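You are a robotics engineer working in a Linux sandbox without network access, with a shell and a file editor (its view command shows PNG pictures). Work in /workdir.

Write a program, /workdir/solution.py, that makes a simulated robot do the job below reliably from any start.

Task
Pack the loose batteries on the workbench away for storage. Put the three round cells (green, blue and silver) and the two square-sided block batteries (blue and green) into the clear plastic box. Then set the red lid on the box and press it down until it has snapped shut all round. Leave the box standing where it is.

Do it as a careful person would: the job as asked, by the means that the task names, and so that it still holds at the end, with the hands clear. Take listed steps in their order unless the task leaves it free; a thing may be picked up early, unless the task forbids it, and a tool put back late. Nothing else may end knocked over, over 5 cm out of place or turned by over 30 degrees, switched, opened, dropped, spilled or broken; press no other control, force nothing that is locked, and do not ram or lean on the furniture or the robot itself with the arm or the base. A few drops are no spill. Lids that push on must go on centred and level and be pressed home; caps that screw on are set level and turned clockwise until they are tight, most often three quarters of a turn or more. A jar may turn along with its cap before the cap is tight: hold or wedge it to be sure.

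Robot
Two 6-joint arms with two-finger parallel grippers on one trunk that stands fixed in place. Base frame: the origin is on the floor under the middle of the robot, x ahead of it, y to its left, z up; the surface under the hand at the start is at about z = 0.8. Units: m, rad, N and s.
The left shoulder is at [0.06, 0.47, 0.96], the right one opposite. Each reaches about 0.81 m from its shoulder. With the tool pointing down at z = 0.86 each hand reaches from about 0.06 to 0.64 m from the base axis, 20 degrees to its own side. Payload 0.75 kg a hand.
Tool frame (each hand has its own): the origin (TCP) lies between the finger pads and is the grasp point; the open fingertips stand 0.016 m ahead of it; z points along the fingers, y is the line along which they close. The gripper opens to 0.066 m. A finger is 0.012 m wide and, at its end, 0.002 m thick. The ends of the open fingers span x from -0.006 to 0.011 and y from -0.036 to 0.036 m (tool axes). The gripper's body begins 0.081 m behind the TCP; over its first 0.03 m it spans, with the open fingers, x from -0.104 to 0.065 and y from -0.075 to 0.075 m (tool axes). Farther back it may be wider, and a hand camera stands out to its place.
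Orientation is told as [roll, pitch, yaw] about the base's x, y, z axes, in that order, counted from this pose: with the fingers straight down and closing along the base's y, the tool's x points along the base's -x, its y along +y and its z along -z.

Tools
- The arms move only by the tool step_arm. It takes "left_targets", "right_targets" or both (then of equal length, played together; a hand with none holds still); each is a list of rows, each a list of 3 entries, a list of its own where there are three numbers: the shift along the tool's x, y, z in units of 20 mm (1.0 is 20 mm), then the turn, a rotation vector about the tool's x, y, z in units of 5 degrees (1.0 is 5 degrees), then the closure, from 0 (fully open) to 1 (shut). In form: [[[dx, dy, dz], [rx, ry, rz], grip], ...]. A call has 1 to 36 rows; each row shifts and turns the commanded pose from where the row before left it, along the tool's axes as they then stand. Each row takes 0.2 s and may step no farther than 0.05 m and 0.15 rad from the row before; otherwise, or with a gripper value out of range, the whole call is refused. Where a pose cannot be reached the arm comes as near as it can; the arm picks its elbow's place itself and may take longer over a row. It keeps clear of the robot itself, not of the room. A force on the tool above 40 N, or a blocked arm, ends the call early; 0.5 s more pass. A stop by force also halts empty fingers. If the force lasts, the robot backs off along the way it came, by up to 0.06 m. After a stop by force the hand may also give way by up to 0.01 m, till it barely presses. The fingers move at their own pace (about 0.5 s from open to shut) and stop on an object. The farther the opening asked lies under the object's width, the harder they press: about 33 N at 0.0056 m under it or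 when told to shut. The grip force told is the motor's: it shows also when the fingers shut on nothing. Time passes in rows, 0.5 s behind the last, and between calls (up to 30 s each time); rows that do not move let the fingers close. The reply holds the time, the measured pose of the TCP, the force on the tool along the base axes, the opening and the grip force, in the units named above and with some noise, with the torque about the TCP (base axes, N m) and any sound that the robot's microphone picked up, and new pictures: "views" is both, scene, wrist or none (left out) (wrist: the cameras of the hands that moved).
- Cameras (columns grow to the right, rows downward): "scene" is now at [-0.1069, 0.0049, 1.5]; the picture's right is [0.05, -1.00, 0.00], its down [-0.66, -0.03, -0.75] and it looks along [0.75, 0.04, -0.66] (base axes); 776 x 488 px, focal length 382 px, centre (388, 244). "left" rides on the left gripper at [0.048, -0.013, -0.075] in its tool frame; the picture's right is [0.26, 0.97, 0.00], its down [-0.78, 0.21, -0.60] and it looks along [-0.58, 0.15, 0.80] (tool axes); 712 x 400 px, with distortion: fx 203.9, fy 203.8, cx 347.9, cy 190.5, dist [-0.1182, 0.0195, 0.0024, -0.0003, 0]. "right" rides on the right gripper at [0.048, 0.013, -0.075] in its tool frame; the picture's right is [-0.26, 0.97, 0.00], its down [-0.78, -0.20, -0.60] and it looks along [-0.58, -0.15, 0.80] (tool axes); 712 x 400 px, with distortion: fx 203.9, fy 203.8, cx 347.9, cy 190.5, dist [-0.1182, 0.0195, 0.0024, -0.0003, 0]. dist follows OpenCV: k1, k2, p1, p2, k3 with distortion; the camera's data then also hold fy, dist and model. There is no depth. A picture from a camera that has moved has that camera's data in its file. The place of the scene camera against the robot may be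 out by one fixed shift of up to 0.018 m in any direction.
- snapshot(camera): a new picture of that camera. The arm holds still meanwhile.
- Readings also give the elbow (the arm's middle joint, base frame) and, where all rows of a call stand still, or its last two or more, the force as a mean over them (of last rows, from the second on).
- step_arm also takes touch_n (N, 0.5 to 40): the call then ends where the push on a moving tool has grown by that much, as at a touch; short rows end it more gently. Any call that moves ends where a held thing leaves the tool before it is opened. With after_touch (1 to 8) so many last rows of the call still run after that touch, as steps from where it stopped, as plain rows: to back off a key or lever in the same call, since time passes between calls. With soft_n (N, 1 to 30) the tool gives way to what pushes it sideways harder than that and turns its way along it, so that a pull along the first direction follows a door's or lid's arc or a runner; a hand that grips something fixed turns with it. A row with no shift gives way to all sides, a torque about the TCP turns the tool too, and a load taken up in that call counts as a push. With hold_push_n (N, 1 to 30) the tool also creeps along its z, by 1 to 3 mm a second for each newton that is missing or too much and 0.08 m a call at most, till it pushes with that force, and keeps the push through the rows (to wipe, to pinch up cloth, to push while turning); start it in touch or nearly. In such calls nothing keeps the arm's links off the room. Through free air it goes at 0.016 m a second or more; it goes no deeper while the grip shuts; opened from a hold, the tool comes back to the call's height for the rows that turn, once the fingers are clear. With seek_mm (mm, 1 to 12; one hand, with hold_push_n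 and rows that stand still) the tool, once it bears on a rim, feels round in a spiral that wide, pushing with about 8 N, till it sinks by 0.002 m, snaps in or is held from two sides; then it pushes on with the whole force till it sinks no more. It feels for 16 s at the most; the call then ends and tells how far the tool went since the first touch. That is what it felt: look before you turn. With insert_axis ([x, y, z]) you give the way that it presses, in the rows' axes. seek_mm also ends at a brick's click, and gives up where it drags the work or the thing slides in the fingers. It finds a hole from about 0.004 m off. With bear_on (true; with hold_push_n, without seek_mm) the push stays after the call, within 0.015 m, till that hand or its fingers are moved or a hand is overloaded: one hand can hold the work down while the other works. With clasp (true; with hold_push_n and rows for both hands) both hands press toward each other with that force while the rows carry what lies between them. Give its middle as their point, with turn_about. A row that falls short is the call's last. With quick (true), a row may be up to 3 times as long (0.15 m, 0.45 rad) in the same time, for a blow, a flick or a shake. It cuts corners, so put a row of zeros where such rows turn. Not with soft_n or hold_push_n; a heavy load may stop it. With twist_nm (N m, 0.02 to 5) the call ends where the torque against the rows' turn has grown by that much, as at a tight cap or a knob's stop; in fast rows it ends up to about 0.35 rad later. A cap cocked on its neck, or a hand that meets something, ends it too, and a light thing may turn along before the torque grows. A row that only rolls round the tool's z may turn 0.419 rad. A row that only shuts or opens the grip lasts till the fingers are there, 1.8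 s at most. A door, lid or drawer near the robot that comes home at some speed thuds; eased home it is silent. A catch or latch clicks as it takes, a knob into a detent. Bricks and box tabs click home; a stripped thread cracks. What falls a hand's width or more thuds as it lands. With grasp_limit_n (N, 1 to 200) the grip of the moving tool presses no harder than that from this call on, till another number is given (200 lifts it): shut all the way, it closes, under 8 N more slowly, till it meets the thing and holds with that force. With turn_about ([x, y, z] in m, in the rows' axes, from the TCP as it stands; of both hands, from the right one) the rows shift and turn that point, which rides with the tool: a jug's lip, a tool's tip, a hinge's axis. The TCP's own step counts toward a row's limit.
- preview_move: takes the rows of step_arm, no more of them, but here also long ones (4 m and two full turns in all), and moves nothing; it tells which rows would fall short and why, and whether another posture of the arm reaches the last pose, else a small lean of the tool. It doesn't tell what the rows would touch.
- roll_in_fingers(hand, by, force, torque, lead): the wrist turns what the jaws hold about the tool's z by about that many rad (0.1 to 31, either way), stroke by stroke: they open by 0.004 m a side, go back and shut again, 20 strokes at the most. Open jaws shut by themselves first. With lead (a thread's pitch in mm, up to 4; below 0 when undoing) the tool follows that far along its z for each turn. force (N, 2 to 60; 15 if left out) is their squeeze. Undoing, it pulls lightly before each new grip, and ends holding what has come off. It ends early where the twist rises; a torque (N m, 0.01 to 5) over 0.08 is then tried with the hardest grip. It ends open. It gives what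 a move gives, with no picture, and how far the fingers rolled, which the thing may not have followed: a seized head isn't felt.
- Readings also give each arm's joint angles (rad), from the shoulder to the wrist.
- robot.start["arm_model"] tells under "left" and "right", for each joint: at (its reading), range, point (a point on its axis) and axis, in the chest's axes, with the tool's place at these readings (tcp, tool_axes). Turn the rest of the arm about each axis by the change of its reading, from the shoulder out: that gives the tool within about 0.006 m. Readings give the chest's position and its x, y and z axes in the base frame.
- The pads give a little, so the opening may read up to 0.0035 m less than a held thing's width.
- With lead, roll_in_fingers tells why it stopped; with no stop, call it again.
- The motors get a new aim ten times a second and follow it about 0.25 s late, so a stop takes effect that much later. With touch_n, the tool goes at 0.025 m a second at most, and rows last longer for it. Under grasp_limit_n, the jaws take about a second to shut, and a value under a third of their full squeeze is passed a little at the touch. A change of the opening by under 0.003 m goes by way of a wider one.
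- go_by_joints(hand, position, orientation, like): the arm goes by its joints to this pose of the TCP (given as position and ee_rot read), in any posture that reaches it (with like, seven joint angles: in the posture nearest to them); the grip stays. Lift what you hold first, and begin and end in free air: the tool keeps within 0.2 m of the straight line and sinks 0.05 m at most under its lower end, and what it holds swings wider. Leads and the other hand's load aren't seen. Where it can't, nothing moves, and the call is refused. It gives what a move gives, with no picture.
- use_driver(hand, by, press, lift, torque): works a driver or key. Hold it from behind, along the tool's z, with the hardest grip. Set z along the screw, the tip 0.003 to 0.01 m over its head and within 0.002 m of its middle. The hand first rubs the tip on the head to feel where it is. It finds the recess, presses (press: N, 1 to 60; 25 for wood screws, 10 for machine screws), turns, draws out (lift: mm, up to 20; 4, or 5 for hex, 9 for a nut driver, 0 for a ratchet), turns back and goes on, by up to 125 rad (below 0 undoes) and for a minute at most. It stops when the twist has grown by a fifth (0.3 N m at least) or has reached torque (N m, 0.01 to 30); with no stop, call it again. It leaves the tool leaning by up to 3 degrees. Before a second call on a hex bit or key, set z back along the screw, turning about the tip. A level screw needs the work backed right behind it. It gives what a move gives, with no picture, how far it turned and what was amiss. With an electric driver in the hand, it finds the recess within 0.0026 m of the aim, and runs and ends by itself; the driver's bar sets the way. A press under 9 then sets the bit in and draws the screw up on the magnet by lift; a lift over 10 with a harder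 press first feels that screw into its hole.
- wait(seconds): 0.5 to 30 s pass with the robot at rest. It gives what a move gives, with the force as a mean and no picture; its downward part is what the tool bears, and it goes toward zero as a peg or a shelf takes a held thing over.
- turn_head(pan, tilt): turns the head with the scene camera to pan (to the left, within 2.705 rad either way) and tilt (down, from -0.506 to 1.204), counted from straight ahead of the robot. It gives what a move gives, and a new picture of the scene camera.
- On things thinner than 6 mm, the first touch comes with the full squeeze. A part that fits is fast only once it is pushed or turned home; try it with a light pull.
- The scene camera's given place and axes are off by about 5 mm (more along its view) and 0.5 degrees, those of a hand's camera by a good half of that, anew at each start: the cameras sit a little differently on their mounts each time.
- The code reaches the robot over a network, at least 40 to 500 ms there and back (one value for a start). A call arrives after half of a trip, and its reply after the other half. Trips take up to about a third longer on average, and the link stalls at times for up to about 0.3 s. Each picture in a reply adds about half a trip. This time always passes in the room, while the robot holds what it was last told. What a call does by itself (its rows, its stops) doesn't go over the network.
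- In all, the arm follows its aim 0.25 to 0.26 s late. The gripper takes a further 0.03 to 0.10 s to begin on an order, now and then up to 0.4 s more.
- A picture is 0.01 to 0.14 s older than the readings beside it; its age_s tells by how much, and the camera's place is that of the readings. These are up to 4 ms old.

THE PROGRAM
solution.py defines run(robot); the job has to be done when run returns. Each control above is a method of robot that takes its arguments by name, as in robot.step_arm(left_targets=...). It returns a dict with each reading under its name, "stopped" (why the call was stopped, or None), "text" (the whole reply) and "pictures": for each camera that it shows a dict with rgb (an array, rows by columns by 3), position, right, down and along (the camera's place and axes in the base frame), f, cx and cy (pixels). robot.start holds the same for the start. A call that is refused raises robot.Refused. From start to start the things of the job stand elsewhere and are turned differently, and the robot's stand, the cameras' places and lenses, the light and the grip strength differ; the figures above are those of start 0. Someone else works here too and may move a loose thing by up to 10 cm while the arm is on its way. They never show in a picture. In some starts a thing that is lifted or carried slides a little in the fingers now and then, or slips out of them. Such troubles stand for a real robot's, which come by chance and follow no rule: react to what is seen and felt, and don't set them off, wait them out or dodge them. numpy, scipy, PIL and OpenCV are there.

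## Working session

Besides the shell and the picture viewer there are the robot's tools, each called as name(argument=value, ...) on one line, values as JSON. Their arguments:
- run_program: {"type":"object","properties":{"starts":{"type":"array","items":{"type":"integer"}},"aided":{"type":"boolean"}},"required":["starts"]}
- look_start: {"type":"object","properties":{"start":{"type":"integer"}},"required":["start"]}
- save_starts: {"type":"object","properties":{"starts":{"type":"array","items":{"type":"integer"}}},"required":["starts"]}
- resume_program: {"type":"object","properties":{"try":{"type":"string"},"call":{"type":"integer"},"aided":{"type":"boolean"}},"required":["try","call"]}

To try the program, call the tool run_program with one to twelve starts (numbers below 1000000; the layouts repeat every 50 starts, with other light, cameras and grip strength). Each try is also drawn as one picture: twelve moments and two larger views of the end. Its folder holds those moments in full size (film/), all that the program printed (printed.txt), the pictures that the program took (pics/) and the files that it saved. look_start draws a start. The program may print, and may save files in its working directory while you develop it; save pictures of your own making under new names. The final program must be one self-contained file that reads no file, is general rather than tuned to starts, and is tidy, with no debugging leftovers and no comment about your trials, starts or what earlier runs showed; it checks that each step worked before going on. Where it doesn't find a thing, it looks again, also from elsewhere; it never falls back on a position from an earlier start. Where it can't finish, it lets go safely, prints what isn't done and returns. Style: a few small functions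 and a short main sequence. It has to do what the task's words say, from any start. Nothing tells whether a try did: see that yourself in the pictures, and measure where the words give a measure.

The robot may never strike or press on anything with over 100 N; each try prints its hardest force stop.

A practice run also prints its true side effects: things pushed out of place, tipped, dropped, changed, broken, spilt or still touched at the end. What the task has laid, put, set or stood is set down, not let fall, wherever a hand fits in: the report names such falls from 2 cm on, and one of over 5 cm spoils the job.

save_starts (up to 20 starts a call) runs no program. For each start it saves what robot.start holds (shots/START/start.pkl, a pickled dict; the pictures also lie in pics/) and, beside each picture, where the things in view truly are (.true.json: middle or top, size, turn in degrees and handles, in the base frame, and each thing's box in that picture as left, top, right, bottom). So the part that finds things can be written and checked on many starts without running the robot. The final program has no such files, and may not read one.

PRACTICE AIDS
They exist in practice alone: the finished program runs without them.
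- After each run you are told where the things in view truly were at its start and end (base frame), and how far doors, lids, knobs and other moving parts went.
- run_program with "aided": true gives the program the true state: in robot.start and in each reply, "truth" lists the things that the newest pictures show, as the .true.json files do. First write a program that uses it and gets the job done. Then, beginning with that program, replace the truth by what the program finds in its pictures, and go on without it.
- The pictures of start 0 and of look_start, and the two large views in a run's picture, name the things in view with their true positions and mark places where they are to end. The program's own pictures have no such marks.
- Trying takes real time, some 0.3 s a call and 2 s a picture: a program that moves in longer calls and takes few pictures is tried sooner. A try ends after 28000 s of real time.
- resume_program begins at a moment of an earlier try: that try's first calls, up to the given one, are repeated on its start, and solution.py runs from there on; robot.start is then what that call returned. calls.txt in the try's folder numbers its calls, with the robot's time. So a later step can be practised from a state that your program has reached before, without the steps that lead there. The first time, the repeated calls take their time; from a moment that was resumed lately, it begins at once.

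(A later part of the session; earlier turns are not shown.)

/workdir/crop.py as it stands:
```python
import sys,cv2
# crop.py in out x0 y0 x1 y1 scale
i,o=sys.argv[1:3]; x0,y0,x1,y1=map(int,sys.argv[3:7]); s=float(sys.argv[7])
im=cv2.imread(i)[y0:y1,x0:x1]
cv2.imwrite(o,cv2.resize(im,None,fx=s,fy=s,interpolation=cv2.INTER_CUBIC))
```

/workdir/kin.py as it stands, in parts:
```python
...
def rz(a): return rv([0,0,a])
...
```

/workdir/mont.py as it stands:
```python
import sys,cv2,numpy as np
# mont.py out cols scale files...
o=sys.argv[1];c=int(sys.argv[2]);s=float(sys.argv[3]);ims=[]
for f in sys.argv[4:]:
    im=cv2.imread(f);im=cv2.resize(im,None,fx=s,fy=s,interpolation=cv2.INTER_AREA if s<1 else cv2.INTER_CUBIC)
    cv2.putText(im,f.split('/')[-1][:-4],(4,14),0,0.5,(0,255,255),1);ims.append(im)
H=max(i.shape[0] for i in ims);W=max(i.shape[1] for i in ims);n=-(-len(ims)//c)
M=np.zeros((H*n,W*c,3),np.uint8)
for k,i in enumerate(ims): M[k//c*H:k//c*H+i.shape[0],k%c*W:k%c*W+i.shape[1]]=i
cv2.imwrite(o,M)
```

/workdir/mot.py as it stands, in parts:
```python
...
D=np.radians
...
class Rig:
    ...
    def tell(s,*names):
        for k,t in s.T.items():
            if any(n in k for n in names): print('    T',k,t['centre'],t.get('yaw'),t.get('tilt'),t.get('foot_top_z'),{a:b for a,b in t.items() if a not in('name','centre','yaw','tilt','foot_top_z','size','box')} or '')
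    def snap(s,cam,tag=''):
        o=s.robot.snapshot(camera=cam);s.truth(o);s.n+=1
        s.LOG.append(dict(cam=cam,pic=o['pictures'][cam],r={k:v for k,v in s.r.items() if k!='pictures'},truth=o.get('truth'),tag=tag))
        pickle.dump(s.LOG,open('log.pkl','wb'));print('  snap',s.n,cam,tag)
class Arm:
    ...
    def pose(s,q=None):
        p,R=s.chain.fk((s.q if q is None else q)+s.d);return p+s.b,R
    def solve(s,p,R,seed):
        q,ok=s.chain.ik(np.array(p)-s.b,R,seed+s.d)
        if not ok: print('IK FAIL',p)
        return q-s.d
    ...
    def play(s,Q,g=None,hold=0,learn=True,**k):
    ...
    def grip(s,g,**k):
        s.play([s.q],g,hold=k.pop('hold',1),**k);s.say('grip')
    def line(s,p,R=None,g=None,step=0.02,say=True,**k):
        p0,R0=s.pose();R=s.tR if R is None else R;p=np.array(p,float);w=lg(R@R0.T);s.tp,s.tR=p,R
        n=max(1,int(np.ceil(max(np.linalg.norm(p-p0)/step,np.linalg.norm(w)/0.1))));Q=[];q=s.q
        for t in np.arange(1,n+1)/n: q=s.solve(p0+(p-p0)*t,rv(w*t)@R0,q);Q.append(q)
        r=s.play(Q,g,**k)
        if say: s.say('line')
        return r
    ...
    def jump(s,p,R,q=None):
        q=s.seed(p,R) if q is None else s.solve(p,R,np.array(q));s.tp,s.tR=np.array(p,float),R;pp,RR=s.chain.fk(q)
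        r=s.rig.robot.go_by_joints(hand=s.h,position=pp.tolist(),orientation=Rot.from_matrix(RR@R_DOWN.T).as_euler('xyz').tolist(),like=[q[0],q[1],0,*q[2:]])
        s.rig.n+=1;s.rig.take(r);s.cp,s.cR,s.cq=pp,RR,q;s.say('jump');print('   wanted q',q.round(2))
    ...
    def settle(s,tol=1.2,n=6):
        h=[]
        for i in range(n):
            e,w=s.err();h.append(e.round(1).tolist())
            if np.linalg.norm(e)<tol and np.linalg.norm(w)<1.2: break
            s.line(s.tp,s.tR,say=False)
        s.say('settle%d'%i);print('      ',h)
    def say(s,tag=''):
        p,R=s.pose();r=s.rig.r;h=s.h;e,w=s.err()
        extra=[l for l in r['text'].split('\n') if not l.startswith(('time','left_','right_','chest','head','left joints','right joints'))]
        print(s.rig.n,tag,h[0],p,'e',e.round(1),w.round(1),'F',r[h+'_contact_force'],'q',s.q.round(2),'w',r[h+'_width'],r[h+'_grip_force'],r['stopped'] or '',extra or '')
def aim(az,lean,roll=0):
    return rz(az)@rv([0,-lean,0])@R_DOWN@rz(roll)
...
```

```bash
cd /workdir && cat runs/011_start{0,2}/log.txt | grep -v snap| cut -c1-240
```

```text
1 line l [0.2976 0.4699 1.0689] e [-2.4 -0.1 -1.1] [-1.3 -0.1 -0. ] F [-1.3, 0.0, 3.4] q [-0.02 -0.42  1.96  0.03  1.58 -0.08] w 0.066 0.1  
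3 grip r [ 0.3154 -0.1538  1.0466] e [-0.2  0.2 -0.3] [ 0.  -0.   0.1] F [0.9, 1.8, -3.7] q [0.88 0.16 1.4  0.   1.58 0.88] w 0.034 0.0  
4 jump r [ 0.4649 -0.3432  0.9579] e [-2.6  0.6 -6. ] [-1.   0.8 -0. ] F [-18.2, 2.0, 0.5] q [-0.04  0.72  1.26  0.91  1.99 -0.57] w 0.034 0.1  
   wanted q [-0.05  0.72  1.25  0.93  2.   -0.57]
5 line r [ 0.4652 -0.3444  0.8579] e [-2.4 -0.7 -6.1] [-0.5  0.9  0. ] F [-16.1, 1.2, 5.9] q [-0.05  0.9   1.28  0.86  1.87 -0.74] w 0.034 0.1  
8 settle3 r [ 0.4671 -0.3441  0.8621] e [-0.5 -0.3 -1.8] [-0.3  0.  -0. ] F [11.5, -0.9, -8.8] q [-0.05  0.89  1.28  0.86  1.87 -0.74] w 0.034 0.1  
       [[-2.4, -0.7, -6.1], [-1.1, -0.3, -5.0], [-0.6, -0.3, -2.8], [-0.5, -0.3, -1.8]]
10 line r [ 0.4509 -0.3217  0.8518] e [-0.5 -1.1 -1.9] [-0.3  0.1  0.1] F [18.5, -1.5, -8.8] q [-0.    0.87  1.38  0.88  1.8  -0.78] w 0.034 0.1  
12 settle2 r [ 0.4513 -0.3204  0.8526] e [-0.1  0.2 -1. ] [-0.1  0.  -0.1] F [8.8, 0.6, -6.9] q [-0.    0.87  1.38  0.88  1.8  -0.78] w 0.034 0.1  
       [[-0.5, -1.1, -1.9], [-0.2, 0.2, -1.3], [-0.1, 0.2, -1.0]]
    T lid [0.41, -0.24, 0.85] -90.0 0 [0.842, 0.859] 
    T steel parts dish [0.41, -0.24, 0.821] -90.0 0 [0.8, 0.842] 
14 grip r [ 0.4514 -0.3205  0.8529] e [ 0.   0.2 -0.7] [-0.1  0.  -0.1] F [-5.5, 1.3, 0.1] q [-0.    0.87  1.38  0.88  1.8  -0.78] w 0.0225 1.0  
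    T lid [0.41, -0.24, 0.85] -90.0 0 [0.842, 0.859] 
    T steel parts dish [0.41, -0.24, 0.821] -90.0 0 [0.8, 0.842] 
16 line r [ 0.4514 -0.3202  0.9436] e [ 0.   0.4 -0. ] [-0.5 -0.4  0. ] F [7.2, 1.0, -7.7] q [-0.02  0.76  1.35  1.03  2.   -0.64] w 0.0168 5.0  
17 grip r [ 0.4506 -0.3206  0.9424] e [-0.8  0.  -1.2] [-0.5 -0.2 -0.1] F [12.0, -0.8, -1.8] q [-0.02  0.76  1.36  1.03  2.   -0.64] w 0.0161 31.1  
    T lid [0.41, -0.239, 0.942] -91.0 2 [0.931, 0.952] 
    T steel parts dish [0.41, -0.24, 0.821] -90.0 0 [0.8, 0.842] 
19 swing l [0.3846 0.1121 0.9218] e [ 2.6 -0.9  1.8] [-0.5 -0.1  0.4] F [0.1, -0.9, 4.6] q [ 0.69  0.18  2.17 -1.23 -0.39  0.9 ] w 0.066 0.1  
   wanted q [ 0.69  0.17  2.17 -1.25 -0.39  0.91]
turn -80.0
IK FAIL [ 0.3238 -0.0973  0.9337]
IK FAIL [ 0.3189 -0.0887  0.9333]
IK FAIL [ 0.3141 -0.0801  0.933 ]
IK FAIL [ 0.3092 -0.0716  0.9327]
21 line r [ 0.2254 -0.0449  0.9281] e [-83.8  26.7  -4.6] [ -5.7 -12.   27.8] F [1.6, 1.6, 7.5] q [ 1.17  0.26  2.45  3.05  0.97 -1.69] w 0.0156 30.2  
IK FAIL [ 0.2393 -0.0493  0.9289]
IK FAIL [ 0.2533 -0.0538  0.9297]
IK FAIL [ 0.2673 -0.0582  0.9304]
IK FAIL [ 0.2813 -0.0627  0.9312]
IK FAIL [ 0.2952 -0.0671  0.9319]
IK FAIL [ 0.3092 -0.0716  0.9327]
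IK FAIL [ 0.2405 -0.049   0.9282]
IK FAIL [ 0.2543 -0.0535  0.9291]
IK FAIL [ 0.268 -0.058  0.93 ]
IK FAIL [ 0.2817 -0.0625  0.9309]
IK FAIL [ 0.2955 -0.067   0.9318]
IK FAIL [ 0.3092 -0.0716  0.9327]
IK FAIL [ 0.2396 -0.0485  0.9297]
IK FAIL [ 0.2535 -0.0531  0.9303]
IK FAIL [ 0.2674 -0.0577  0.9309]
IK FAIL [ 0.2814 -0.0623  0.9315]
IK FAIL [ 0.2953 -0.0669  0.9321]
IK FAIL [ 0.3092 -0.0716  0.9327]
IK FAIL [ 0.24   -0.0482  0.9296]
IK FAIL [ 0.2539 -0.0529  0.9303]
IK FAIL [ 0.2677 -0.0576  0.9309]
IK FAIL [ 0.2815 -0.0622  0.9315]
IK FAIL [ 0.2954 -0.0669  0.9321]
IK FAIL [ 0.3092 -0.0716  0.9327]
IK FAIL [ 0.2409 -0.0485  0.9298]
IK FAIL [ 0.2546 -0.0531  0.9304]
IK FAIL [ 0.2682 -0.0577  0.931 ]
IK FAIL [ 0.2819 -0.0623  0.9315]
IK FAIL [ 0.2955 -0.0669  0.9321]
IK FAIL [ 0.3092 -0.0716  0.9327]
IK FAIL [ 0.2395 -0.0479  0.9298]
IK FAIL [ 0.2535 -0.0526  0.9304]
IK FAIL [ 0.2674 -0.0574  0.931 ]
IK FAIL [ 0.2813 -0.0621  0.9315]
IK FAIL [ 0.2953 -0.0668  0.9321]
IK FAIL [ 0.3092 -0.0716  0.9327]
27 settle5 r [ 0.226  -0.0431  0.9295] e [-83.2  28.4  -3.2] [ -5.1 -12.1  27.9] F [-3.2, -0.8, 3.8] q [ 1.17  0.26  2.44  3.05  0.98 -1.68] w 0.0156 30.6  
       [[-83.8, 26.7, -4.6], [-82.4, 27.1, -5.4], [-83.5, 27.7, -3.6], [-83.0, 28.0, -3.7], [-81.9, 27.7, -3.4], [-83.6, 28.4, -3.4]]
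    T clear spares box [0.382, -0.017, 0.83] -171.0 0 [0.8, 0.861] 
    T lid [0.276, 0.032, 0.926] -151.0 14 [0.9, 0.952] 
IK FAIL [ 0.2343 -0.046   0.9258]
IK FAIL [ 0.2426 -0.0488  0.9221]
IK FAIL [ 0.251  -0.0517  0.9184]
IK FAIL [ 0.2593 -0.0545  0.9148]
IK FAIL [ 0.2676 -0.0574  0.9111]
IK FAIL [ 0.2759 -0.0602  0.9074]
IK FAIL [ 0.2842 -0.063   0.9037]
IK FAIL [ 0.2926 -0.0659  0.9   ]
IK FAIL [ 0.3009 -0.0687  0.8964]
IK FAIL [ 0.3092 -0.0716  0.8927]
30 line r [ 0.225  -0.0437  0.8899] e [-84.2  27.8  -2.8] [-3.7 -8.1 27.7] F [-4.1, -5.9, 8.4] q [ 1.17  0.4   2.44  3.04  1.09 -1.62] w 0.0156 30.2  
IK FAIL [ 0.239  -0.0484  0.8903]
IK FAIL [ 0.253  -0.053   0.8908]
IK FAIL [ 0.2671 -0.0577  0.8913]
IK FAIL [ 0.2811 -0.0623  0.8917]
IK FAIL [ 0.2952 -0.0669  0.8922]
IK FAIL [ 0.3092 -0.0716  0.8927]
IK FAIL [ 0.239  -0.0483  0.8888]
IK FAIL [ 0.253  -0.053   0.8896]
IK FAIL [ 0.2671 -0.0576  0.8904]
IK FAIL [ 0.2811 -0.0623  0.8911]
IK FAIL [ 0.2952 -0.0669  0.8919]
IK FAIL [ 0.3092 -0.0716  0.8927]
IK FAIL [ 0.2392 -0.0482  0.8898]
IK FAIL [ 0.2532 -0.0529  0.8904]
IK FAIL [ 0.2672 -0.0576  0.891 ]
IK FAIL [ 0.2812 -0.0622  0.8915]
IK FAIL [ 0.2952 -0.0669  0.8921]
IK FAIL [ 0.3092 -0.0716  0.8927]
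IK FAIL [ 0.2392 -0.048   0.8902]
IK FAIL [ 0.2532 -0.0527  0.8907]
IK FAIL [ 0.2672 -0.0574  0.8912]
IK FAIL [ 0.2812 -0.0621  0.8917]
IK FAIL [ 0.2952 -0.0669  0.8922]
IK FAIL [ 0.3092 -0.0716  0.8927]
IK FAIL [ 0.2393 -0.048   0.8908]
IK FAIL [ 0.2532 -0.0527  0.8912]
IK FAIL [ 0.2672 -0.0574  0.8916]
IK FAIL [ 0.2812 -0.0621  0.8919]
IK FAIL [ 0.2952 -0.0668  0.8923]
IK FAIL [ 0.3092 -0.0716  0.8927]
IK FAIL [ 0.2393 -0.0481  0.8908]
IK FAIL [ 0.2533 -0.0528  0.8912]
IK FAIL [ 0.2672 -0.0575  0.8916]
IK FAIL [ 0.2812 -0.0622  0.8919]
IK FAIL [ 0.2952 -0.0669  0.8923]
IK FAIL [ 0.3092 -0.0716  0.8927]
36 settle5 r [ 0.2254 -0.0434  0.8907] e [-83.8  28.2  -1.9] [-3.4 -8.1 27.6] F [-1.0, -1.2, 6.8] q [ 1.17  0.4   2.43  3.04  1.09 -1.61] w 0.0156 30.6  
       [[-84.2, 27.8, -2.8], [-84.2, 27.9, -4.6], [-84.0, 28.0, -3.4], [-84.0, 28.2, -3.0], [-83.9, 28.3, -2.2], [-83.9, 28.2, -2.2]]
    T clear spares box [0.382, -0.017, 0.83] -171.0 0 [0.8, 0.861] 
    T lid [0.275, 0.032, 0.884] -152.0 10 [0.866, 0.902] 
IK FAIL [ 0.2347 -0.0465  0.8899]
IK FAIL [ 0.244  -0.0496  0.889 ]
IK FAIL [ 0.2533 -0.0528  0.8881]
IK FAIL [ 0.2626 -0.0559  0.8872]
IK FAIL [ 0.2719 -0.059   0.8863]
IK FAIL [ 0.2813 -0.0622  0.8854]
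IK FAIL [ 0.2906 -0.0653  0.8845]
IK FAIL [ 0.2999 -0.0684  0.8836]
IK FAIL [ 0.3092 -0.0716  0.8827]
39 line r [ 0.2244 -0.0437  0.8804] e [-84.8  27.9  -2.3] [-3.2 -7.2 27.4] F [-3.9, -5.8, 8.2] q [ 1.17  0.44  2.43  3.05  1.12 -1.6 ] w 0.0156 30.3  
IK FAIL [ 0.2414 -0.0492  0.8809]
IK FAIL [ 0.2583 -0.0548  0.8813]
IK FAIL [ 0.2753 -0.0604  0.8818]
IK FAIL [ 0.2922 -0.066   0.8822]
IK FAIL [ 0.3092 -0.0716  0.8827]
IK FAIL [ 0.239  -0.047   0.8817]
IK FAIL [ 0.253  -0.0519  0.8819]
IK FAIL [ 0.2671 -0.0568  0.8821]
IK FAIL [ 0.2811 -0.0617  0.8823]
IK FAIL [ 0.2951 -0.0666  0.8825]
IK FAIL [ 0.3092 -0.0716  0.8827]
IK FAIL [ 0.2427 -0.0489  0.8814]
IK FAIL [ 0.2593 -0.0546  0.8817]
IK FAIL [ 0.276  -0.0602  0.882 ]
IK FAIL [ 0.2926 -0.0659  0.8824]
IK FAIL [ 0.3092 -0.0716  0.8827]
IK FAIL [ 0.2386 -0.0475  0.881 ]
IK FAIL [ 0.2527 -0.0523  0.8813]
IK FAIL [ 0.2668 -0.0571  0.8817]
IK FAIL [ 0.2809 -0.0619  0.882 ]
IK FAIL [ 0.2951 -0.0667  0.8824]
IK FAIL [ 0.3092 -0.0716  0.8827]
IK FAIL [ 0.239  -0.0476  0.8811]
IK FAIL [ 0.253  -0.0524  0.8815]
IK FAIL [ 0.2671 -0.0572  0.8818]
IK FAIL [ 0.2811 -0.062   0.8821]
IK FAIL [ 0.2951 -0.0668  0.8824]
IK FAIL [ 0.3092 -0.0716  0.8827]
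IK FAIL [ 0.2389 -0.0476  0.8806]
IK FAIL [ 0.253  -0.0524  0.881 ]
IK FAIL [ 0.267  -0.0572  0.8814]
IK FAIL [ 0.2811 -0.062   0.8818]
IK FAIL [ 0.2951 -0.0668  0.8823]
IK FAIL [ 0.3092 -0.0716  0.8827]
45 settle5 r [ 0.2249 -0.0428  0.8803] e [-84.3  28.8  -2.4] [-3.2 -7.2 27.6] F [-2.8, -1.5, -5.5] q [ 1.17  0.44  2.43  3.04  1.12 -1.6 ] w 0.0156 29.9  
       [[-84.8, 27.9, -2.3], [-84.3, 29.5, -1.2], [-83.1, 28.3, -1.7], [-84.8, 28.8, -2.1], [-84.3, 28.7, -1.9], [-84.4, 28.7, -2.6]]
    T clear spares box [0.382, -0.017, 0.83] -171.0 0 [0.8, 0.861] 
    T lid [0.274, 0.032, 0.873] -152.0 10 [0.856, 0.89] 
IK FAIL [ 0.2343 -0.046   0.88  ]
IK FAIL [ 0.2437 -0.0492  0.8797]
IK FAIL [ 0.253  -0.0524  0.8795]
IK FAIL [ 0.2624 -0.0556  0.8792]
IK FAIL [ 0.2717 -0.0588  0.8789]
IK FAIL [ 0.2811 -0.062   0.8786]
IK FAIL [ 0.2905 -0.0652  0.8783]
IK FAIL [ 0.2998 -0.0684  0.878 ]
IK FAIL [ 0.3092 -0.0716  0.8777]
48 line r [ 0.2255 -0.0432  0.8776] e [-83.6  28.3  -0.1] [-3.  -7.1 27.7] F [-3.1, -2.6, 8.0] q [ 1.16  0.45  2.43  3.03  1.13 -1.6 ] w 0.0156 30.4  
    T clear spares box [0.382, -0.017, 0.83] -171.0 0 [0.8, 0.861] 
    T lid [0.275, 0.032, 0.87] -152.0 10 [0.854, 0.887] 
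IK FAIL [ 0.2348 -0.0464  0.8771]
IK FAIL [ 0.2441 -0.0495  0.8765]
IK FAIL [ 0.2534 -0.0527  0.876 ]
IK FAIL [ 0.2627 -0.0558  0.8754]
IK FAIL [ 0.272  -0.059   0.8749]
IK FAIL [ 0.2813 -0.0621  0.8743]
IK FAIL [ 0.2906 -0.0653  0.8738]
IK FAIL [ 0.2999 -0.0684  0.8732]
IK FAIL [ 0.3092 -0.0716  0.8727]
51 line r [ 0.2266 -0.0413  0.8745] e [-82.6  30.3   1.8] [-2.9 -6.9 27.6] F [-3.0, -5.5, 7.0] q [ 1.16  0.46  2.42  3.04  1.14 -1.59] w 0.0156 30.4  
    T clear spares box [0.382, -0.017, 0.83] -171.0 0 [0.8, 0.861] 
    T lid [0.276, 0.033, 0.867] -152.0 10 [0.85, 0.884] 
IK FAIL [ 0.2357 -0.0446  0.8739]
IK FAIL [ 0.2449 -0.048   0.8732]
IK FAIL [ 0.2541 -0.0514  0.8726]
IK FAIL [ 0.2633 -0.0547  0.8719]
IK FAIL [ 0.2725 -0.0581  0.8713]
IK FAIL [ 0.2816 -0.0615  0.8706]
IK FAIL [ 0.2908 -0.0648  0.87  ]
IK FAIL [ 0.3    -0.0682  0.8693]
IK FAIL [ 0.3092 -0.0716  0.8687]
54 line r [ 0.2276 -0.0424  0.8714] e [-81.6  29.2   2.7] [-3.5 -6.7 27.6] F [-3.1, -1.9, 7.0] q [ 1.16  0.47  2.42  3.03  1.13 -1.6 ] w 0.0156 30.3  
    T clear spares box [0.382, -0.017, 0.83] -171.0 0 [0.8, 0.861] 
    T lid [0.277, 0.032, 0.863] -152.0 10 [0.845, 0.881] 
57 grip r [ 0.2282 -0.0418  0.8704] e [-81.   29.8   1.7] [-5.  -7.2 27.8] F [-3.3, -3.6, -12.0] q [ 1.16  0.46  2.41  3.03  1.1  -1.62] w 0.0237 0.1  ['heard: thud']
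    T clear spares box [0.382, -0.017, 0.83] -171.0 0 [0.8, 0.861] 
    T lid [0.277, 0.032, 0.863] -152.0 10 [0.845, 0.881] 
IK FAIL [ 0.227  -0.0453  0.8712]
IK FAIL [ 0.2258 -0.0487  0.872 ]
IK FAIL [ 0.2246 -0.0522  0.8728]
IK FAIL [ 0.2234 -0.0557  0.8736]
IK FAIL [ 0.2222 -0.0591  0.8744]
IK FAIL [ 0.221  -0.0626  0.8751]
IK FAIL [ 0.2198 -0.0661  0.8759]
IK FAIL [ 0.2186 -0.0695  0.8767]
60 line r [ 0.2093 -0.0363  0.8834] e [-9.3 33.3  6.7] [ -5.5 -10.6  30.4] F [6.6, 8.6, -12.5] q [ 1.21  0.42  2.43  3.04  1.1  -1.67] w 0.0237 0.1  ["right hand out of reach, approached as far as the arm can: row 2 (row 2: the arm would me
    T clear spares box [0.382, -0.017, 0.83] -171.0 0 [0.8, 0.861] 
    T lid [0.277, 0.032, 0.863] -152.0 10 [0.845, 0.881] 
IK FAIL [ 0.2098 -0.0449  0.8997]
IK FAIL [ 0.2103 -0.0535  0.9159]
IK FAIL [ 0.2108 -0.0622  0.9322]
IK FAIL [ 0.2113 -0.0708  0.9484]
IK FAIL [ 0.2118 -0.0794  0.9647]
IK FAIL [ 0.2123 -0.088   0.9809]
1 line l [0.2992 0.4702 1.0694] e [-0.8  0.2 -0.6] [-1.1 -0.4 -0.2] F [-0.9, -2.5, 5.3] q [-0.05 -0.4   1.94  0.08  1.6   0.01] w 0.0661 0.1  
3 grip r [ 0.2716 -0.1231  1.1061] e [ 0.2  0.6 -0.6] [0.1 0.  0.1] F [9.1, 15.5, 8.9] q [1.04 0.21 1.14 0.   1.8  1.04] w 0.0338 0.1  
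4 jump r [ 0.3515 -0.2921  0.9569] e [-1.   1.6 -7. ] [-0.5  1.2  0.8] F [13.1, 0.5, -7.5] q [ 0.13 -0.21  2.69  1.96  0.8   2.24] w 0.0338 0.1  
   wanted q [ 0.13 -0.23  2.69  1.97  0.8   2.23]
5 line r [ 0.3514 -0.2937  0.8614] e [-1.1  0.  -2.5] [-0.4  0.4 -0.1] F [-7.5, -0.1, 9.8] q [0.14 0.3  2.73 2.3  1.1  1.65] w 0.0338 0.0  
6 settle1 r [ 0.352  -0.2935  0.8627] e [-0.5  0.3 -1.2] [-0.2 -0.   0.1] F [-4.0, 2.6, -3.3] q [0.13 0.3  2.73 2.3  1.11 1.65] w 0.0338 0.1  
       [[-1.1, 0.0, -2.5], [-0.5, 0.3, -1.2]]
8 line r [ 0.3673 -0.2707  0.8523] e [-1.4 -0.1 -1.4] [-0.5  0.2  0.3] F [-7.4, -4.2, 8.0] q [0.24 0.36 2.66 2.39 1.08 1.65] w 0.0338 0.0  
10 settle2 r [ 0.3685 -0.2704  0.8539] e [-0.2  0.3  0.3] [ 0.  -0.1  0.1] F [-0.1, -0.3, 6.1] q [0.24 0.36 2.66 2.4  1.09 1.65] w 0.0338 0.1  
       [[-1.4, -0.1, -1.4], [-0.7, 0.0, -1.4], [-0.2, 0.3, 0.3]]
    T lid [0.41, -0.19, 0.85] -90.0 0 [0.842, 0.859] 
    T steel parts dish [0.41, -0.19, 0.821] -90.0 0 [0.8, 0.842] 
12 grip r [ 0.3684 -0.2703  0.8547] e [-0.3  0.4  1.1] [ 0.2 -0.3  0.3] F [-1.5, 0.3, 2.1] q [0.24 0.36 2.66 2.39 1.1  1.65] w 0.0182 2.5  
    T lid [0.41, -0.19, 0.851] -90.0 0 [0.842, 0.86] 
    T steel parts dish [0.41, -0.19, 0.821] -90.0 0 [0.8, 0.842] 
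14 line r [ 0.3669 -0.2701  0.9401] e [-1.8  0.6 -3.5] [-0.4  0.6  0.2] F [3.2, 1.6, -14.7] q [0.21 0.07 2.69 2.31 1.08 1.86] w 0.0163 6.6  
15 grip r [ 0.3667 -0.2699  0.9406] e [-2.   0.7 -3.1] [-0.4  0.4  0.3] F [1.5, -1.2, -0.1] q [0.21 0.07 2.69 2.31 1.08 1.85] w 0.016 23.8  
    T lid [0.409, -0.188, 0.935] -90.0 2 [0.923, 0.948] 
    T steel parts dish [0.41, -0.19, 0.821] -90.0 0 [0.8, 0.842] 
17 swing l [0.3937 0.1451 0.9232] e [2.7 0.1 3.2] [-0.5 -0.4  0.2] F [1.7, -2.2, 3.8] q [ 0.56  0.14  2.21 -1.31 -0.46  1.05] w 0.0661 0.2  
   wanted q [ 0.57  0.14  2.22 -1.32 -0.45  1.05]
turn 21.999999999999993
19 line r [ 0.3799 -0.0779  0.9319] e [-2.3 -1.2 -5.3] [-0.4  0.3  0.1] F [-9.1, -8.2, 4.0] q [0.64 0.37 2.16 2.24 0.88 2.06] w 0.016 24.0  
22 settle3 r [ 0.3819 -0.0764  0.937 ] e [-0.4  0.3 -0.2] [-0.1  0.  -0. ] F [5.2, 4.4, -8.8] q [0.65 0.36 2.15 2.24 0.88 2.07] w 0.016 24.0  
       [[-2.3, -1.2, -5.3], [-1.2, -0.2, -3.5], [-0.4, 0.1, -2.0], [-0.4, 0.3, -0.2]]
    T clear spares box [0.391, 0.015, 0.83] -68.0 0 [0.8, 0.861] 
    T lid [0.391, 0.015, 0.929] -68.0 4 [0.914, 0.943] 
25 line r [ 0.3827 -0.0772  0.8999] e [ 0.4 -0.5  2.8] [ 0.6  0.4 -0.4] F [-10.6, -7.7, 12.7] q [0.64 0.48 2.15 2.31 0.96 1.96] w 0.016 23.6  
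31 settle5 r [ 0.3816 -0.0758  0.898 ] e [-0.7  0.9  0.9] [ 0.3  0.6 -0.1] F [-1.0, 3.4, 0.4] q [0.65 0.48 2.15 2.31 0.96 1.97] w 0.016 24.1  
       [[0.4, -0.5, 2.8], [-0.3, 1.7, 1.8], [-0.6, 0.7, 2.3], [-1.5, 0.5, 1.4], [-1.0, 0.8, 1.1], [-0.9, 1.0, 1.0]]
    T clear spares box [0.391, 0.015, 0.83] -68.0 0 [0.8, 0.861] 
    T lid [0.391, 0.016, 0.89] -68.0 4 [0.876, 0.905] 
34 line r [ 0.3866 -0.0793  0.8856] e [ 4.4 -2.6 -1.5] [ 0.1 -0.6 -0.7] F [-6.7, -5.4, 9.5] q [0.64 0.52 2.14 2.33 0.98 1.91] w 0.016 24.4  
38 settle4 r [ 0.383  -0.0765  0.888 ] e [0.7 0.3 0.9] [ 0.1 -0.5  0.1] F [3.2, -1.6, 2.2] q [0.64 0.51 2.14 2.31 0.98 1.93] w 0.016 23.8  
       [[4.4, -2.6, -1.5], [2.9, -2.1, -0.3], [1.6, -0.8, 0.9], [1.0, -0.5, 0.7], [0.7, 0.3, 0.9]]
    T clear spares box [0.391, 0.015, 0.83] -68.0 0 [0.8, 0.861] 
    T lid [0.392, 0.015, 0.882] -68.0 2 [0.87, 0.894] 
41 line r [ 0.382  -0.0769  0.8819] e [-0.3 -0.1 -0.2] [-0.3 -0.5  0.2] F [-3.9, -4.5, 9.7] q [0.64 0.53 2.14 2.32 0.98 1.91] w 0.016 23.9  
    T clear spares box [0.391, 0.015, 0.83] -68.0 0 [0.8, 0.861] 
    T lid [0.391, 0.015, 0.874] -68.0 3 [0.86, 0.888] 
44 line r [ 0.3829 -0.0769  0.8761] e [ 0.6 -0.1 -1.1] [-0.3 -0.4  0. ] F [-5.8, -6.2, 9.6] q [0.64 0.54 2.14 2.33 0.99 1.9 ] w 0.016 24.0  
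    T clear spares box [0.391, 0.014, 0.83] -68.0 0 [0.8, 0.861] 
    T lid [0.392, 0.015, 0.868] -68.0 4 [0.853, 0.883] 
47 line r [ 0.3831 -0.0768  0.8742] e [ 0.8 -0.1  1.1] [ 0.  -0.4 -0.2] F [-2.2, -4.3, 10.0] q [0.64 0.55 2.14 2.34 1.   1.89] w 0.016 23.7  
    T clear spares box [0.391, 0.014, 0.83] -68.0 0 [0.8, 0.861] 
    T lid [0.392, 0.015, 0.866] -68.0 4 [0.85, 0.881] 
50 grip r [ 0.3839 -0.077   0.8743] e [ 1.7 -0.3  1.2] [ 0.1 -0.7 -0.2] F [2.1, -0.7, 0.3] q [0.64 0.55 2.13 2.34 1.   1.89] w 0.0239 0.1  
    T clear spares box [0.391, 0.014, 0.83] -68.0 0 [0.8, 0.861] 
    T lid [0.391, 0.015, 0.864] -68.0 4 [0.849, 0.878] 
53 line r [ 0.3793 -0.1066  0.8807] e [ 1.9 -0.9  0.5] [-0.1 -0.1 -0.2] F [10.5, 7.4, -11.5] q [0.58 0.5  2.22 2.27 1.04 1.9 ] w 0.0239 0.0  
    T clear spares box [0.391, 0.014, 0.83] -68.0 0 [0.8, 0.861] 
    T lid [0.391, 0.014, 0.861] -68.0 0 [0.852, 0.869] 
56 line r [ 0.3731 -0.1256  0.9852] e [ 0.2 -0.8  1. ] [ 0.1 -0.  -0.5] F [0.9, 1.8, -9.8] q [0.54 0.14 2.26 2.08 0.88 2.21] w 0.0239 0.1  
```

```bash
cd /workdir && sed -i "s/if not ok: print('IK FAIL',p)/if not ok: raise RuntimeError('IK FAIL %s'%p)/" mot.py; tail -5 runs/011_start2/calls.txt | cut -c1-150; python mont.py v/a.png 3 0.9 $(ls runs/011_start2/pics/*left.png | sed -n '2,4p;8,10p') $(ls runs/011_start2/pics/*right.png | tail -7 | sed -n '1p;5p;7p')
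```

```text
53 55.3 s step_arm
54 55.4 s snapshot
55 55.6 s snapshot
56 57.5 s step_arm
57 57.6 s snapshot
```

View /workdir/v/a.png

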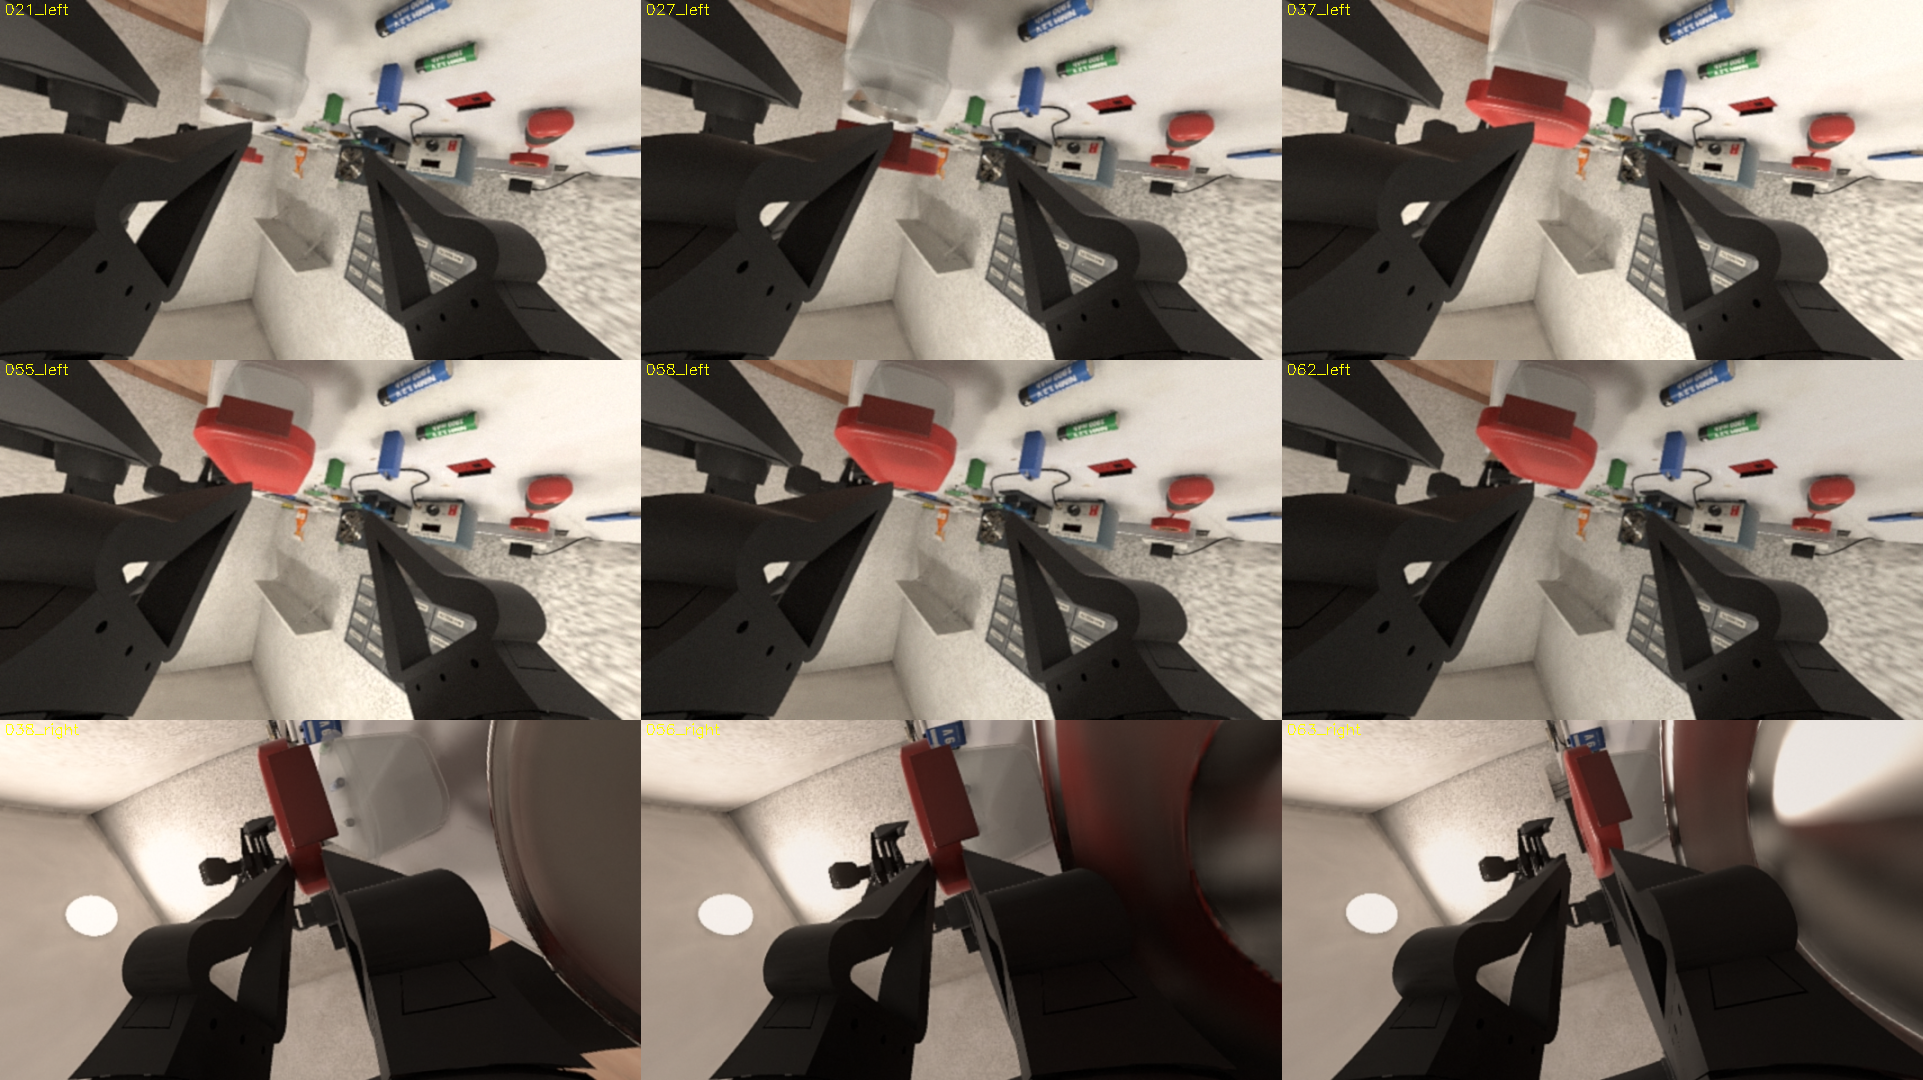

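```bash
cd /workdir && cp solution.py x_place.py && cat > solution.py <<'E'
import sys
sys.path.insert(0,'/workdir')
from mot import *
def run(robot):
    G=Rig(robot);a=G.arms['right'];l=G.arms['left']
    G.snap('scene');t=G.T['lid'];c=np.array(t['centre']);Y=rz(D(t['yaw']))
    l.line(l.pose()[0]+[0,0.02,0.0])
    a.grip(1)
    R=aim(D(55),D(20),0);a.jump(c+[0,-0.03,0.08],R)
    for x,y in((0,0),(.065,0),(-.065,0)):
        p=c+Y@[x,y,0.009]-R@[.0035,0,.015]
        a.line(p+[0,0,0.015],R);a.settle(2)
        for dz in(0.002,-.004,-.010,-.016,-.022,-.028,-.034,-0.04):
            q=a.solve(p+[0,0,dz],R,a.q);a.tp=p;r=a.play([q],learn=False);a.say('dz%g'%dz)
            if dz in(-.01,-.022,-.04) or r['stopped']: G.snap('left');G.tell('lid')
            if r['stopped']: break
        for dz in (-0.02,0): 
            if not r['stopped']: a.play([a.solve(p+[0,0,dz],R,a.q)],learn=False)
        a.line(p+[0,0,0.02],R);G.snap('left');G.tell('lid','spares')
E
```

```text
(no output)
```

resume_program(try="011_start2", call=56, aided=true)

```text
start 2: the program ran to its end; ended at 102 s after 57 calls; force stops 0; side effects: none; picture: runs/012_start2/film.png
truly, at the start (base frame, m): green rechargeable cell middle [0.5, 0.15, 0.807], turned 0.0 degrees; clear spares box middle [0.391, 0.015, 0.83], turned -68.0 degrees; blue rechargeable cell middle [0.44, 0.15, 0.807], turned 0.0 degrees; silver rechargeable cell middle [0.38, 0.15, 0.807], turned 0.0 degrees; block battery middle [0.503, 0.096, 0.824], turned -17.0 degrees; block battery middle [0.522, -0.025, 0.824], turned -8.0 degrees; lid middle [0.41, -0.19, 0.85], turned -90.0 degrees; steel parts dish middle [0.41, -0.19, 0.821], turned -90.0 degrees; red spare board middle [0.6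, 0.145, 0.804], turned -79.0 degrees
truly, at the end (base frame, m): green rechargeable cell middle [0.5, 0.15, 0.807], turned 0.0 degrees; clear spares box middle [0.403, 0.02, 0.83], turned -73.0 degrees; blue rechargeable cell middle [0.44, 0.15, 0.807], turned 0.0 degrees; silver rechargeable cell middle [0.38, 0.15, 0.807], turned 0.0 degrees; block battery middle [0.503, 0.096, 0.824], turned -17.0 degrees; block battery middle [0.522, -0.025, 0.824], turned -8.0 degrees; lid middle [0.403, 0.02, 0.859], turned -73.0 degrees; red spare board middle [0.6, 0.145, 0.804], turned -79.0 degrees; steel parts dish middle [0.397, -0.19, 0.821], turned -84.0 degrees; soldering iron cord middle [0.628, 0.005, 0.808]; large nut middle [0.588, -0.14, 0.803], turned -90.0 degrees; touch stylus middle [0.681, 0.281, 0.804], turned 104.0 degrees; large washer middle [0.603, -0.175, 0.801], turned -10.0 degrees; cross screwdriver middle [0.74, 0.205, 0.815], turned -6.0 degrees; marker pen middle [0.66, 0.38, 0.809], turned -20.0 degrees; soldering station switch middle [0.734, 0.088, 0.827], turned to -10.0 degrees (shut -10.0, open 10.0)
truly, parts that move: heat dial turns from -125 (shut) to 125 (open) degrees: -125 at the start, -125 to -125 on the way, -125 at the end; soldering station switch turns from -10 (shut) to 10 (open) degrees: -10 at the start, -10 to -10 on the way, -10 at the end
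```

```bash
cd /workdir && ls runs | tail -1; cat runs/012*/log.txt | grep -v -e snap -e '^      '| cut -c1-300
```

```text
012_start2
2 line l [0.39   0.1635 0.9157] e [ 0.5 -1.  -2.2] [-0.   0.5  0. ] F [12.4, -8.9, -6.3] q [ 0.51  0.13  2.26 -1.34 -0.5   1.04] w 0.0661 0.1  
3 grip r [ 0.3735 -0.1261  0.9885] e [ 0.4 -0.5  3.2] [-0.   0.   0.3] F [-0.4, -0.1, -10.8] q [0.53 0.14 2.26 2.06 0.88 2.23] w 0.0 19.5  
4 jump r [ 0.3893 -0.0197  0.933 ] e [-1.7 -3.7 -8. ] [-0.7  0.9 -0.4] F [-10.9, -16.3, -2.0] q [0.95 0.5  1.3  0.01 0.95 0.  ] w 0.0 19.5  
   wanted q [ 0.95  0.5   1.29  0.01  0.95 -0.  ]
5 line r [0.3881 0.0098 0.8927] e [-1.9 -2.7 -7.6] [-1.1  0.6  0.1] F [-10.9, -17.4, 1.0] q [ 0.99  0.63  1.22 -0.01  0.91  0.04] w 0.0 19.6  
8 settle3 r [0.3898 0.013  0.8999] e [-0.1  0.5 -0.4] [0.1 0.  0.1] F [12.0, 18.6, -2.0] q [ 0.99  0.62  1.22 -0.    0.9   0.04] w 0.0 19.9  
9 dz0.002 r [0.3884 0.0102 0.8863] e [-1.6 -2.3  1. ] [-0.3  0.2  0.2] F [2.8, 2.0, 6.3] q [ 0.99  0.63  1.25 -0.    0.87  0.03] w 0.0 19.4  
10 dz-0.004 r [0.3889 0.0116 0.8834] e [-1.  -0.9 -1.9] [-0.1  0.   0.2] F [-8.3, -13.2, 4.5] q [ 0.99  0.64  1.25 -0.01  0.86  0.04] w 0.0 19.5  
    T lid [0.393, 0.017, 0.859] -68.0 0 [0.851, 0.868] 
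13 dz-0.016 r [0.3907 0.0144 0.8822] e [ 0.7  1.9 -3.1] [ 0.9 -0.6 -0.3] F [2.3, 2.9, 18.3] q [ 0.99  0.64  1.26 -0.01  0.83  0.05] w 0.0 19.2  
14 dz-0.022 r [0.3919 0.0157 0.8818] e [ 2.   3.2 -3.5] [ 1.5 -1.1 -0.3] F [1.3, 4.6, 20.4] q [ 0.99  0.64  1.26 -0.01  0.81  0.05] w 0.0 19.8  
    T lid [0.395, 0.02, 0.859] -68.0 0 [0.851, 0.868] 
16 dz-0.028 r [0.3927 0.0174 0.8821] e [ 2.7  4.9 -3.2] [ 1.9 -1.3 -0.3] F [0.4, 0.2, 24.6] q [ 0.99  0.64  1.26 -0.01  0.8   0.05] w 0.0 19.4  
17 dz-0.034 r [0.3936 0.0188 0.8818] e [ 3.6  6.3 -3.5] [ 2.5 -1.6 -0.2] F [0.4, 0.6, 28.2] q [ 0.99  0.64  1.27 -0.01  0.78  0.05] w 0.0 19.1  
18 dz-0.04 r [0.3946 0.0206 0.8815] e [ 4.7  8.2 -3.8] [ 3.1 -2.1 -0.2] F [4.4, 6.3, 33.5] q [ 0.99  0.64  1.27 -0.01  0.77  0.05] w 0.0 19.7  
    T lid [0.398, 0.024, 0.859] -68.0 0 [0.851, 0.868] 
22 line r [0.3886 0.0109 0.9034] e [-1.4 -1.6 -1.9] [-0.4  0.3 -0.2] F [0.7, -1.3, -9.4] q [ 0.99  0.62  1.21 -0.01  0.92  0.04] w 0.0 19.5  
    T clear spares box [0.393, 0.017, 0.83] -68.0 0 [0.8, 0.861] 
    T lid [0.393, 0.017, 0.859] -68.0 0 [0.851, 0.868] 
24 line r [ 0.4137 -0.0481  0.8981] e [-0.6 -0.3 -2.2] [-0.5  0.2 -0.3] F [14.5, 17.4, -1.7] q [ 0.88  0.51  1.42  0.04  0.82 -0.09] w 0.0 19.2  
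25 settle1 r [ 0.4148 -0.0483  0.8988] e [ 0.5 -0.5 -1.4] [-0.   0.3 -0.2] F [12.1, 14.7, -2.5] q [ 0.87  0.51  1.42  0.05  0.82 -0.1 ] w 0.0 19.7  
26 dz0.002 r [ 0.4131 -0.0492  0.8857] e [-1.1 -1.4  0.4] [-0.2 -0.1  0.3] F [2.6, 2.2, 4.5] q [ 0.87  0.52  1.45  0.04  0.77 -0.11] w 0.0 20.2  
27 dz-0.004 r [ 0.4142 -0.0477  0.8823] e [-0.1  0.  -3. ] [-0.2 -0.1 -0.1] F [-10.0, -13.1, 3.6] q [ 0.88  0.53  1.44  0.04  0.77 -0.1 ] w 0.0 18.9  
28 dz-0.01 r [ 0.4155 -0.0464  0.8815] e [ 1.2  1.4 -3.8] [ 0.8 -0.6 -0.1] F [2.7, 3.2, 15.2] q [ 0.87  0.53  1.46  0.05  0.74 -0.1 ] w 0.0 19.3  
    T lid [0.394, 0.019, 0.859] -67.0 0 [0.851, 0.868] 
30 dz-0.016 r [ 0.4158 -0.046   0.8816] e [ 1.5  1.8 -3.7] [ 0.9 -0.6 -0. ] F [0.5, 1.3, 18.1] q [ 0.87  0.53  1.45  0.05  0.74 -0.11] w 0.0 19.6  
31 dz-0.022 r [ 0.4167 -0.0443  0.8812] e [ 2.4  3.4 -4.1] [ 1.6 -1.  -0.1] F [5.2, 5.0, 22.0] q [ 0.87  0.53  1.46  0.05  0.72 -0.1 ] w 0.0 19.8  
    T lid [0.396, 0.021, 0.859] -67.0 0 [0.851, 0.868] 
33 dz-0.028 r [ 0.4181 -0.0428  0.8812] e [ 3.8  5.  -4.1] [ 2.1 -1.5 -0.1] F [3.0, 2.2, 27.4] q [ 0.87  0.53  1.46  0.05  0.71 -0.11] w 0.0 19.1  
34 dz-0.034 r [ 0.419  -0.0419  0.8812] e [ 4.7  5.9 -4.1] [ 2.6 -1.9 -0.1] F [-0.1, -1.3, 28.7] q [ 0.87  0.53  1.47  0.05  0.69 -0.11] w 0.0 20.1  
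35 dz-0.04 r [ 0.4203 -0.0403  0.8814] e [ 6.   7.5 -3.9] [ 3.1 -2.4 -0. ] F [-0.6, -1.2, 32.8] q [ 0.87  0.53  1.47  0.05  0.68 -0.11] w 0.0 19.6  
    T lid [0.399, 0.025, 0.859] -67.0 0 [0.851, 0.868] 
39 line r [ 0.4139 -0.0484  0.9049] e [-0.4 -0.7 -0.4] [-0.1 -0.1  0.1] F [-0.3, 0.0, -8.9] q [ 0.87  0.5   1.42  0.04  0.83 -0.1 ] w 0.0 19.7  
    T clear spares box [0.403, 0.018, 0.83] -72.0 0 [0.8, 0.861] 
    T lid [0.403, 0.018, 0.859] -72.0 0 [0.851, 0.868] 
41 line r [0.3649 0.072  0.8969] e [-0.7 -0.7 -3.4] [-0.5 -0.1  0.1] F [-11.9, -23.2, -1.8] q [ 1.09  0.79  0.92 -0.05  1.04  0.14] w 0.0 20.0  
42 settle1 r [0.3656 0.0731 0.8985] e [-0.   0.3 -1.8] [0.1 0.2 0.1] F [-0.7, 1.3, -8.3] q [ 1.08  0.79  0.92 -0.04  1.04  0.14] w 0.0 19.6  
43 dz0.002 r [0.3649 0.0707 0.8844] e [-0.7 -2.1 -0.9] [-0.2  0.1  0.1] F [2.5, 3.6, 5.3] q [ 1.08  0.79  0.96 -0.04  0.99  0.14] w 0.0 19.3  
44 dz-0.004 r [0.3661 0.0725 0.8829] e [ 0.5 -0.3 -2.4] [ 0.1 -0.1  0.1] F [-10.7, -19.7, 1.8] q [ 1.08  0.8   0.95 -0.04  0.99  0.14] w 0.0 19.2  
45 dz-0.01 r [0.3665 0.0746 0.8822] e [ 0.9  1.8 -3.1] [ 1.1 -0.7  0.3] F [10.3, 17.9, 14.6] q [ 1.08  0.79  0.97 -0.04  0.95  0.14] w 0.0 19.8  
    T lid [0.402, 0.02, 0.86] -74.0 0 [0.851, 0.869] 
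47 dz-0.016 r [0.3665 0.0745 0.8822] e [ 0.9  1.8 -3.1] [ 1.1 -0.8  0.2] F [-10.1, -18.9, 8.8] q [ 1.08  0.79  0.97 -0.05  0.95  0.15] w 0.0 19.4  
48 dz-0.022 r [0.3671 0.0771 0.8822] e [ 1.5  4.3 -3.1] [ 1.9 -1.1  0.4] F [5.0, 11.4, 22.0] q [ 1.08  0.79  0.98 -0.04  0.93  0.14] w 0.0 19.8  
    T lid [0.403, 0.022, 0.86] -74.0 1 [0.85, 0.871] 
50 dz-0.028 r [0.3671 0.0771 0.8821] e [ 1.6  4.4 -3.2] [ 2.1 -1.2  0.2] F [-5.2, -9.0, 20.2] q [ 1.08  0.79  0.99 -0.04  0.93  0.15] w 0.0 19.6  
51 dz-0.034 r [0.3681 0.0784 0.8821] e [ 2.5  5.7 -3.2] [ 2.5 -1.4  0.1] F [-2.3, -2.7, 23.8] q [ 1.08  0.79  0.99 -0.05  0.92  0.15] w 0.0 19.8  
52 dz-0.04 r [0.3677 0.0824 0.8826] e [ 2.1  9.6 -2.7] [ 3.5 -1.7  0.2] F [3.8, 12.8, 29.2] q [ 1.09  0.79  0.99 -0.04  0.9   0.15] w 0.0 19.7  
    T lid [0.403, 0.027, 0.864] -75.0 4 [0.849, 0.878] 
56 line r [0.3645 0.0727 0.9025] e [-1.1 -0.1 -2.8] [-0.   0.3  0.3] F [-0.7, 0.7, -7.7] q [ 1.08  0.78  0.91 -0.03  1.05  0.14] w 0.0 19.5  
    T clear spares box [0.403, 0.02, 0.83] -73.0 0 [0.8, 0.861] 
    T lid [0.403, 0.02, 0.859] -73.0 0 [0.851, 0.868] 
```

```bash
cd /workdir && grep heard runs/012*/log.txt; cat runs/012*/printed.txt | tail; python crop.py $(ls runs/011_start2/pics/*left.png | tail -1) v/b1.png 190 0 390 170 4;  python crop.py $(ls runs/012_start2/pics/*left.png | sed -n 5p) v/b2.png 190 0 390 170 4; python mont.py v/a.png 2 1 v/b1.png v/b2.png; ls runs/012_start2/pics/*png | head -8
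```

```text
11 dz-0.01 r [0.3901 0.013  0.8821] e [ 0.1  0.5 -3.2] [ 0.5 -0.4 -0.2] F [3.8, 5.5, 13.6] q [ 0.99  0.64  1.26 -0.01  0.83  0.04] w 0.0 19.8  ['heard: snap']
runs/012_start2/pics/067_scene.png
runs/012_start2/pics/079_left.png
runs/012_start2/pics/083_left.png
runs/012_start2/pics/087_left.png
runs/012_start2/pics/092_left.png
runs/012_start2/pics/099_left.png
runs/012_start2/pics/102_left.png
runs/012_start2/pics/107_left.png
```

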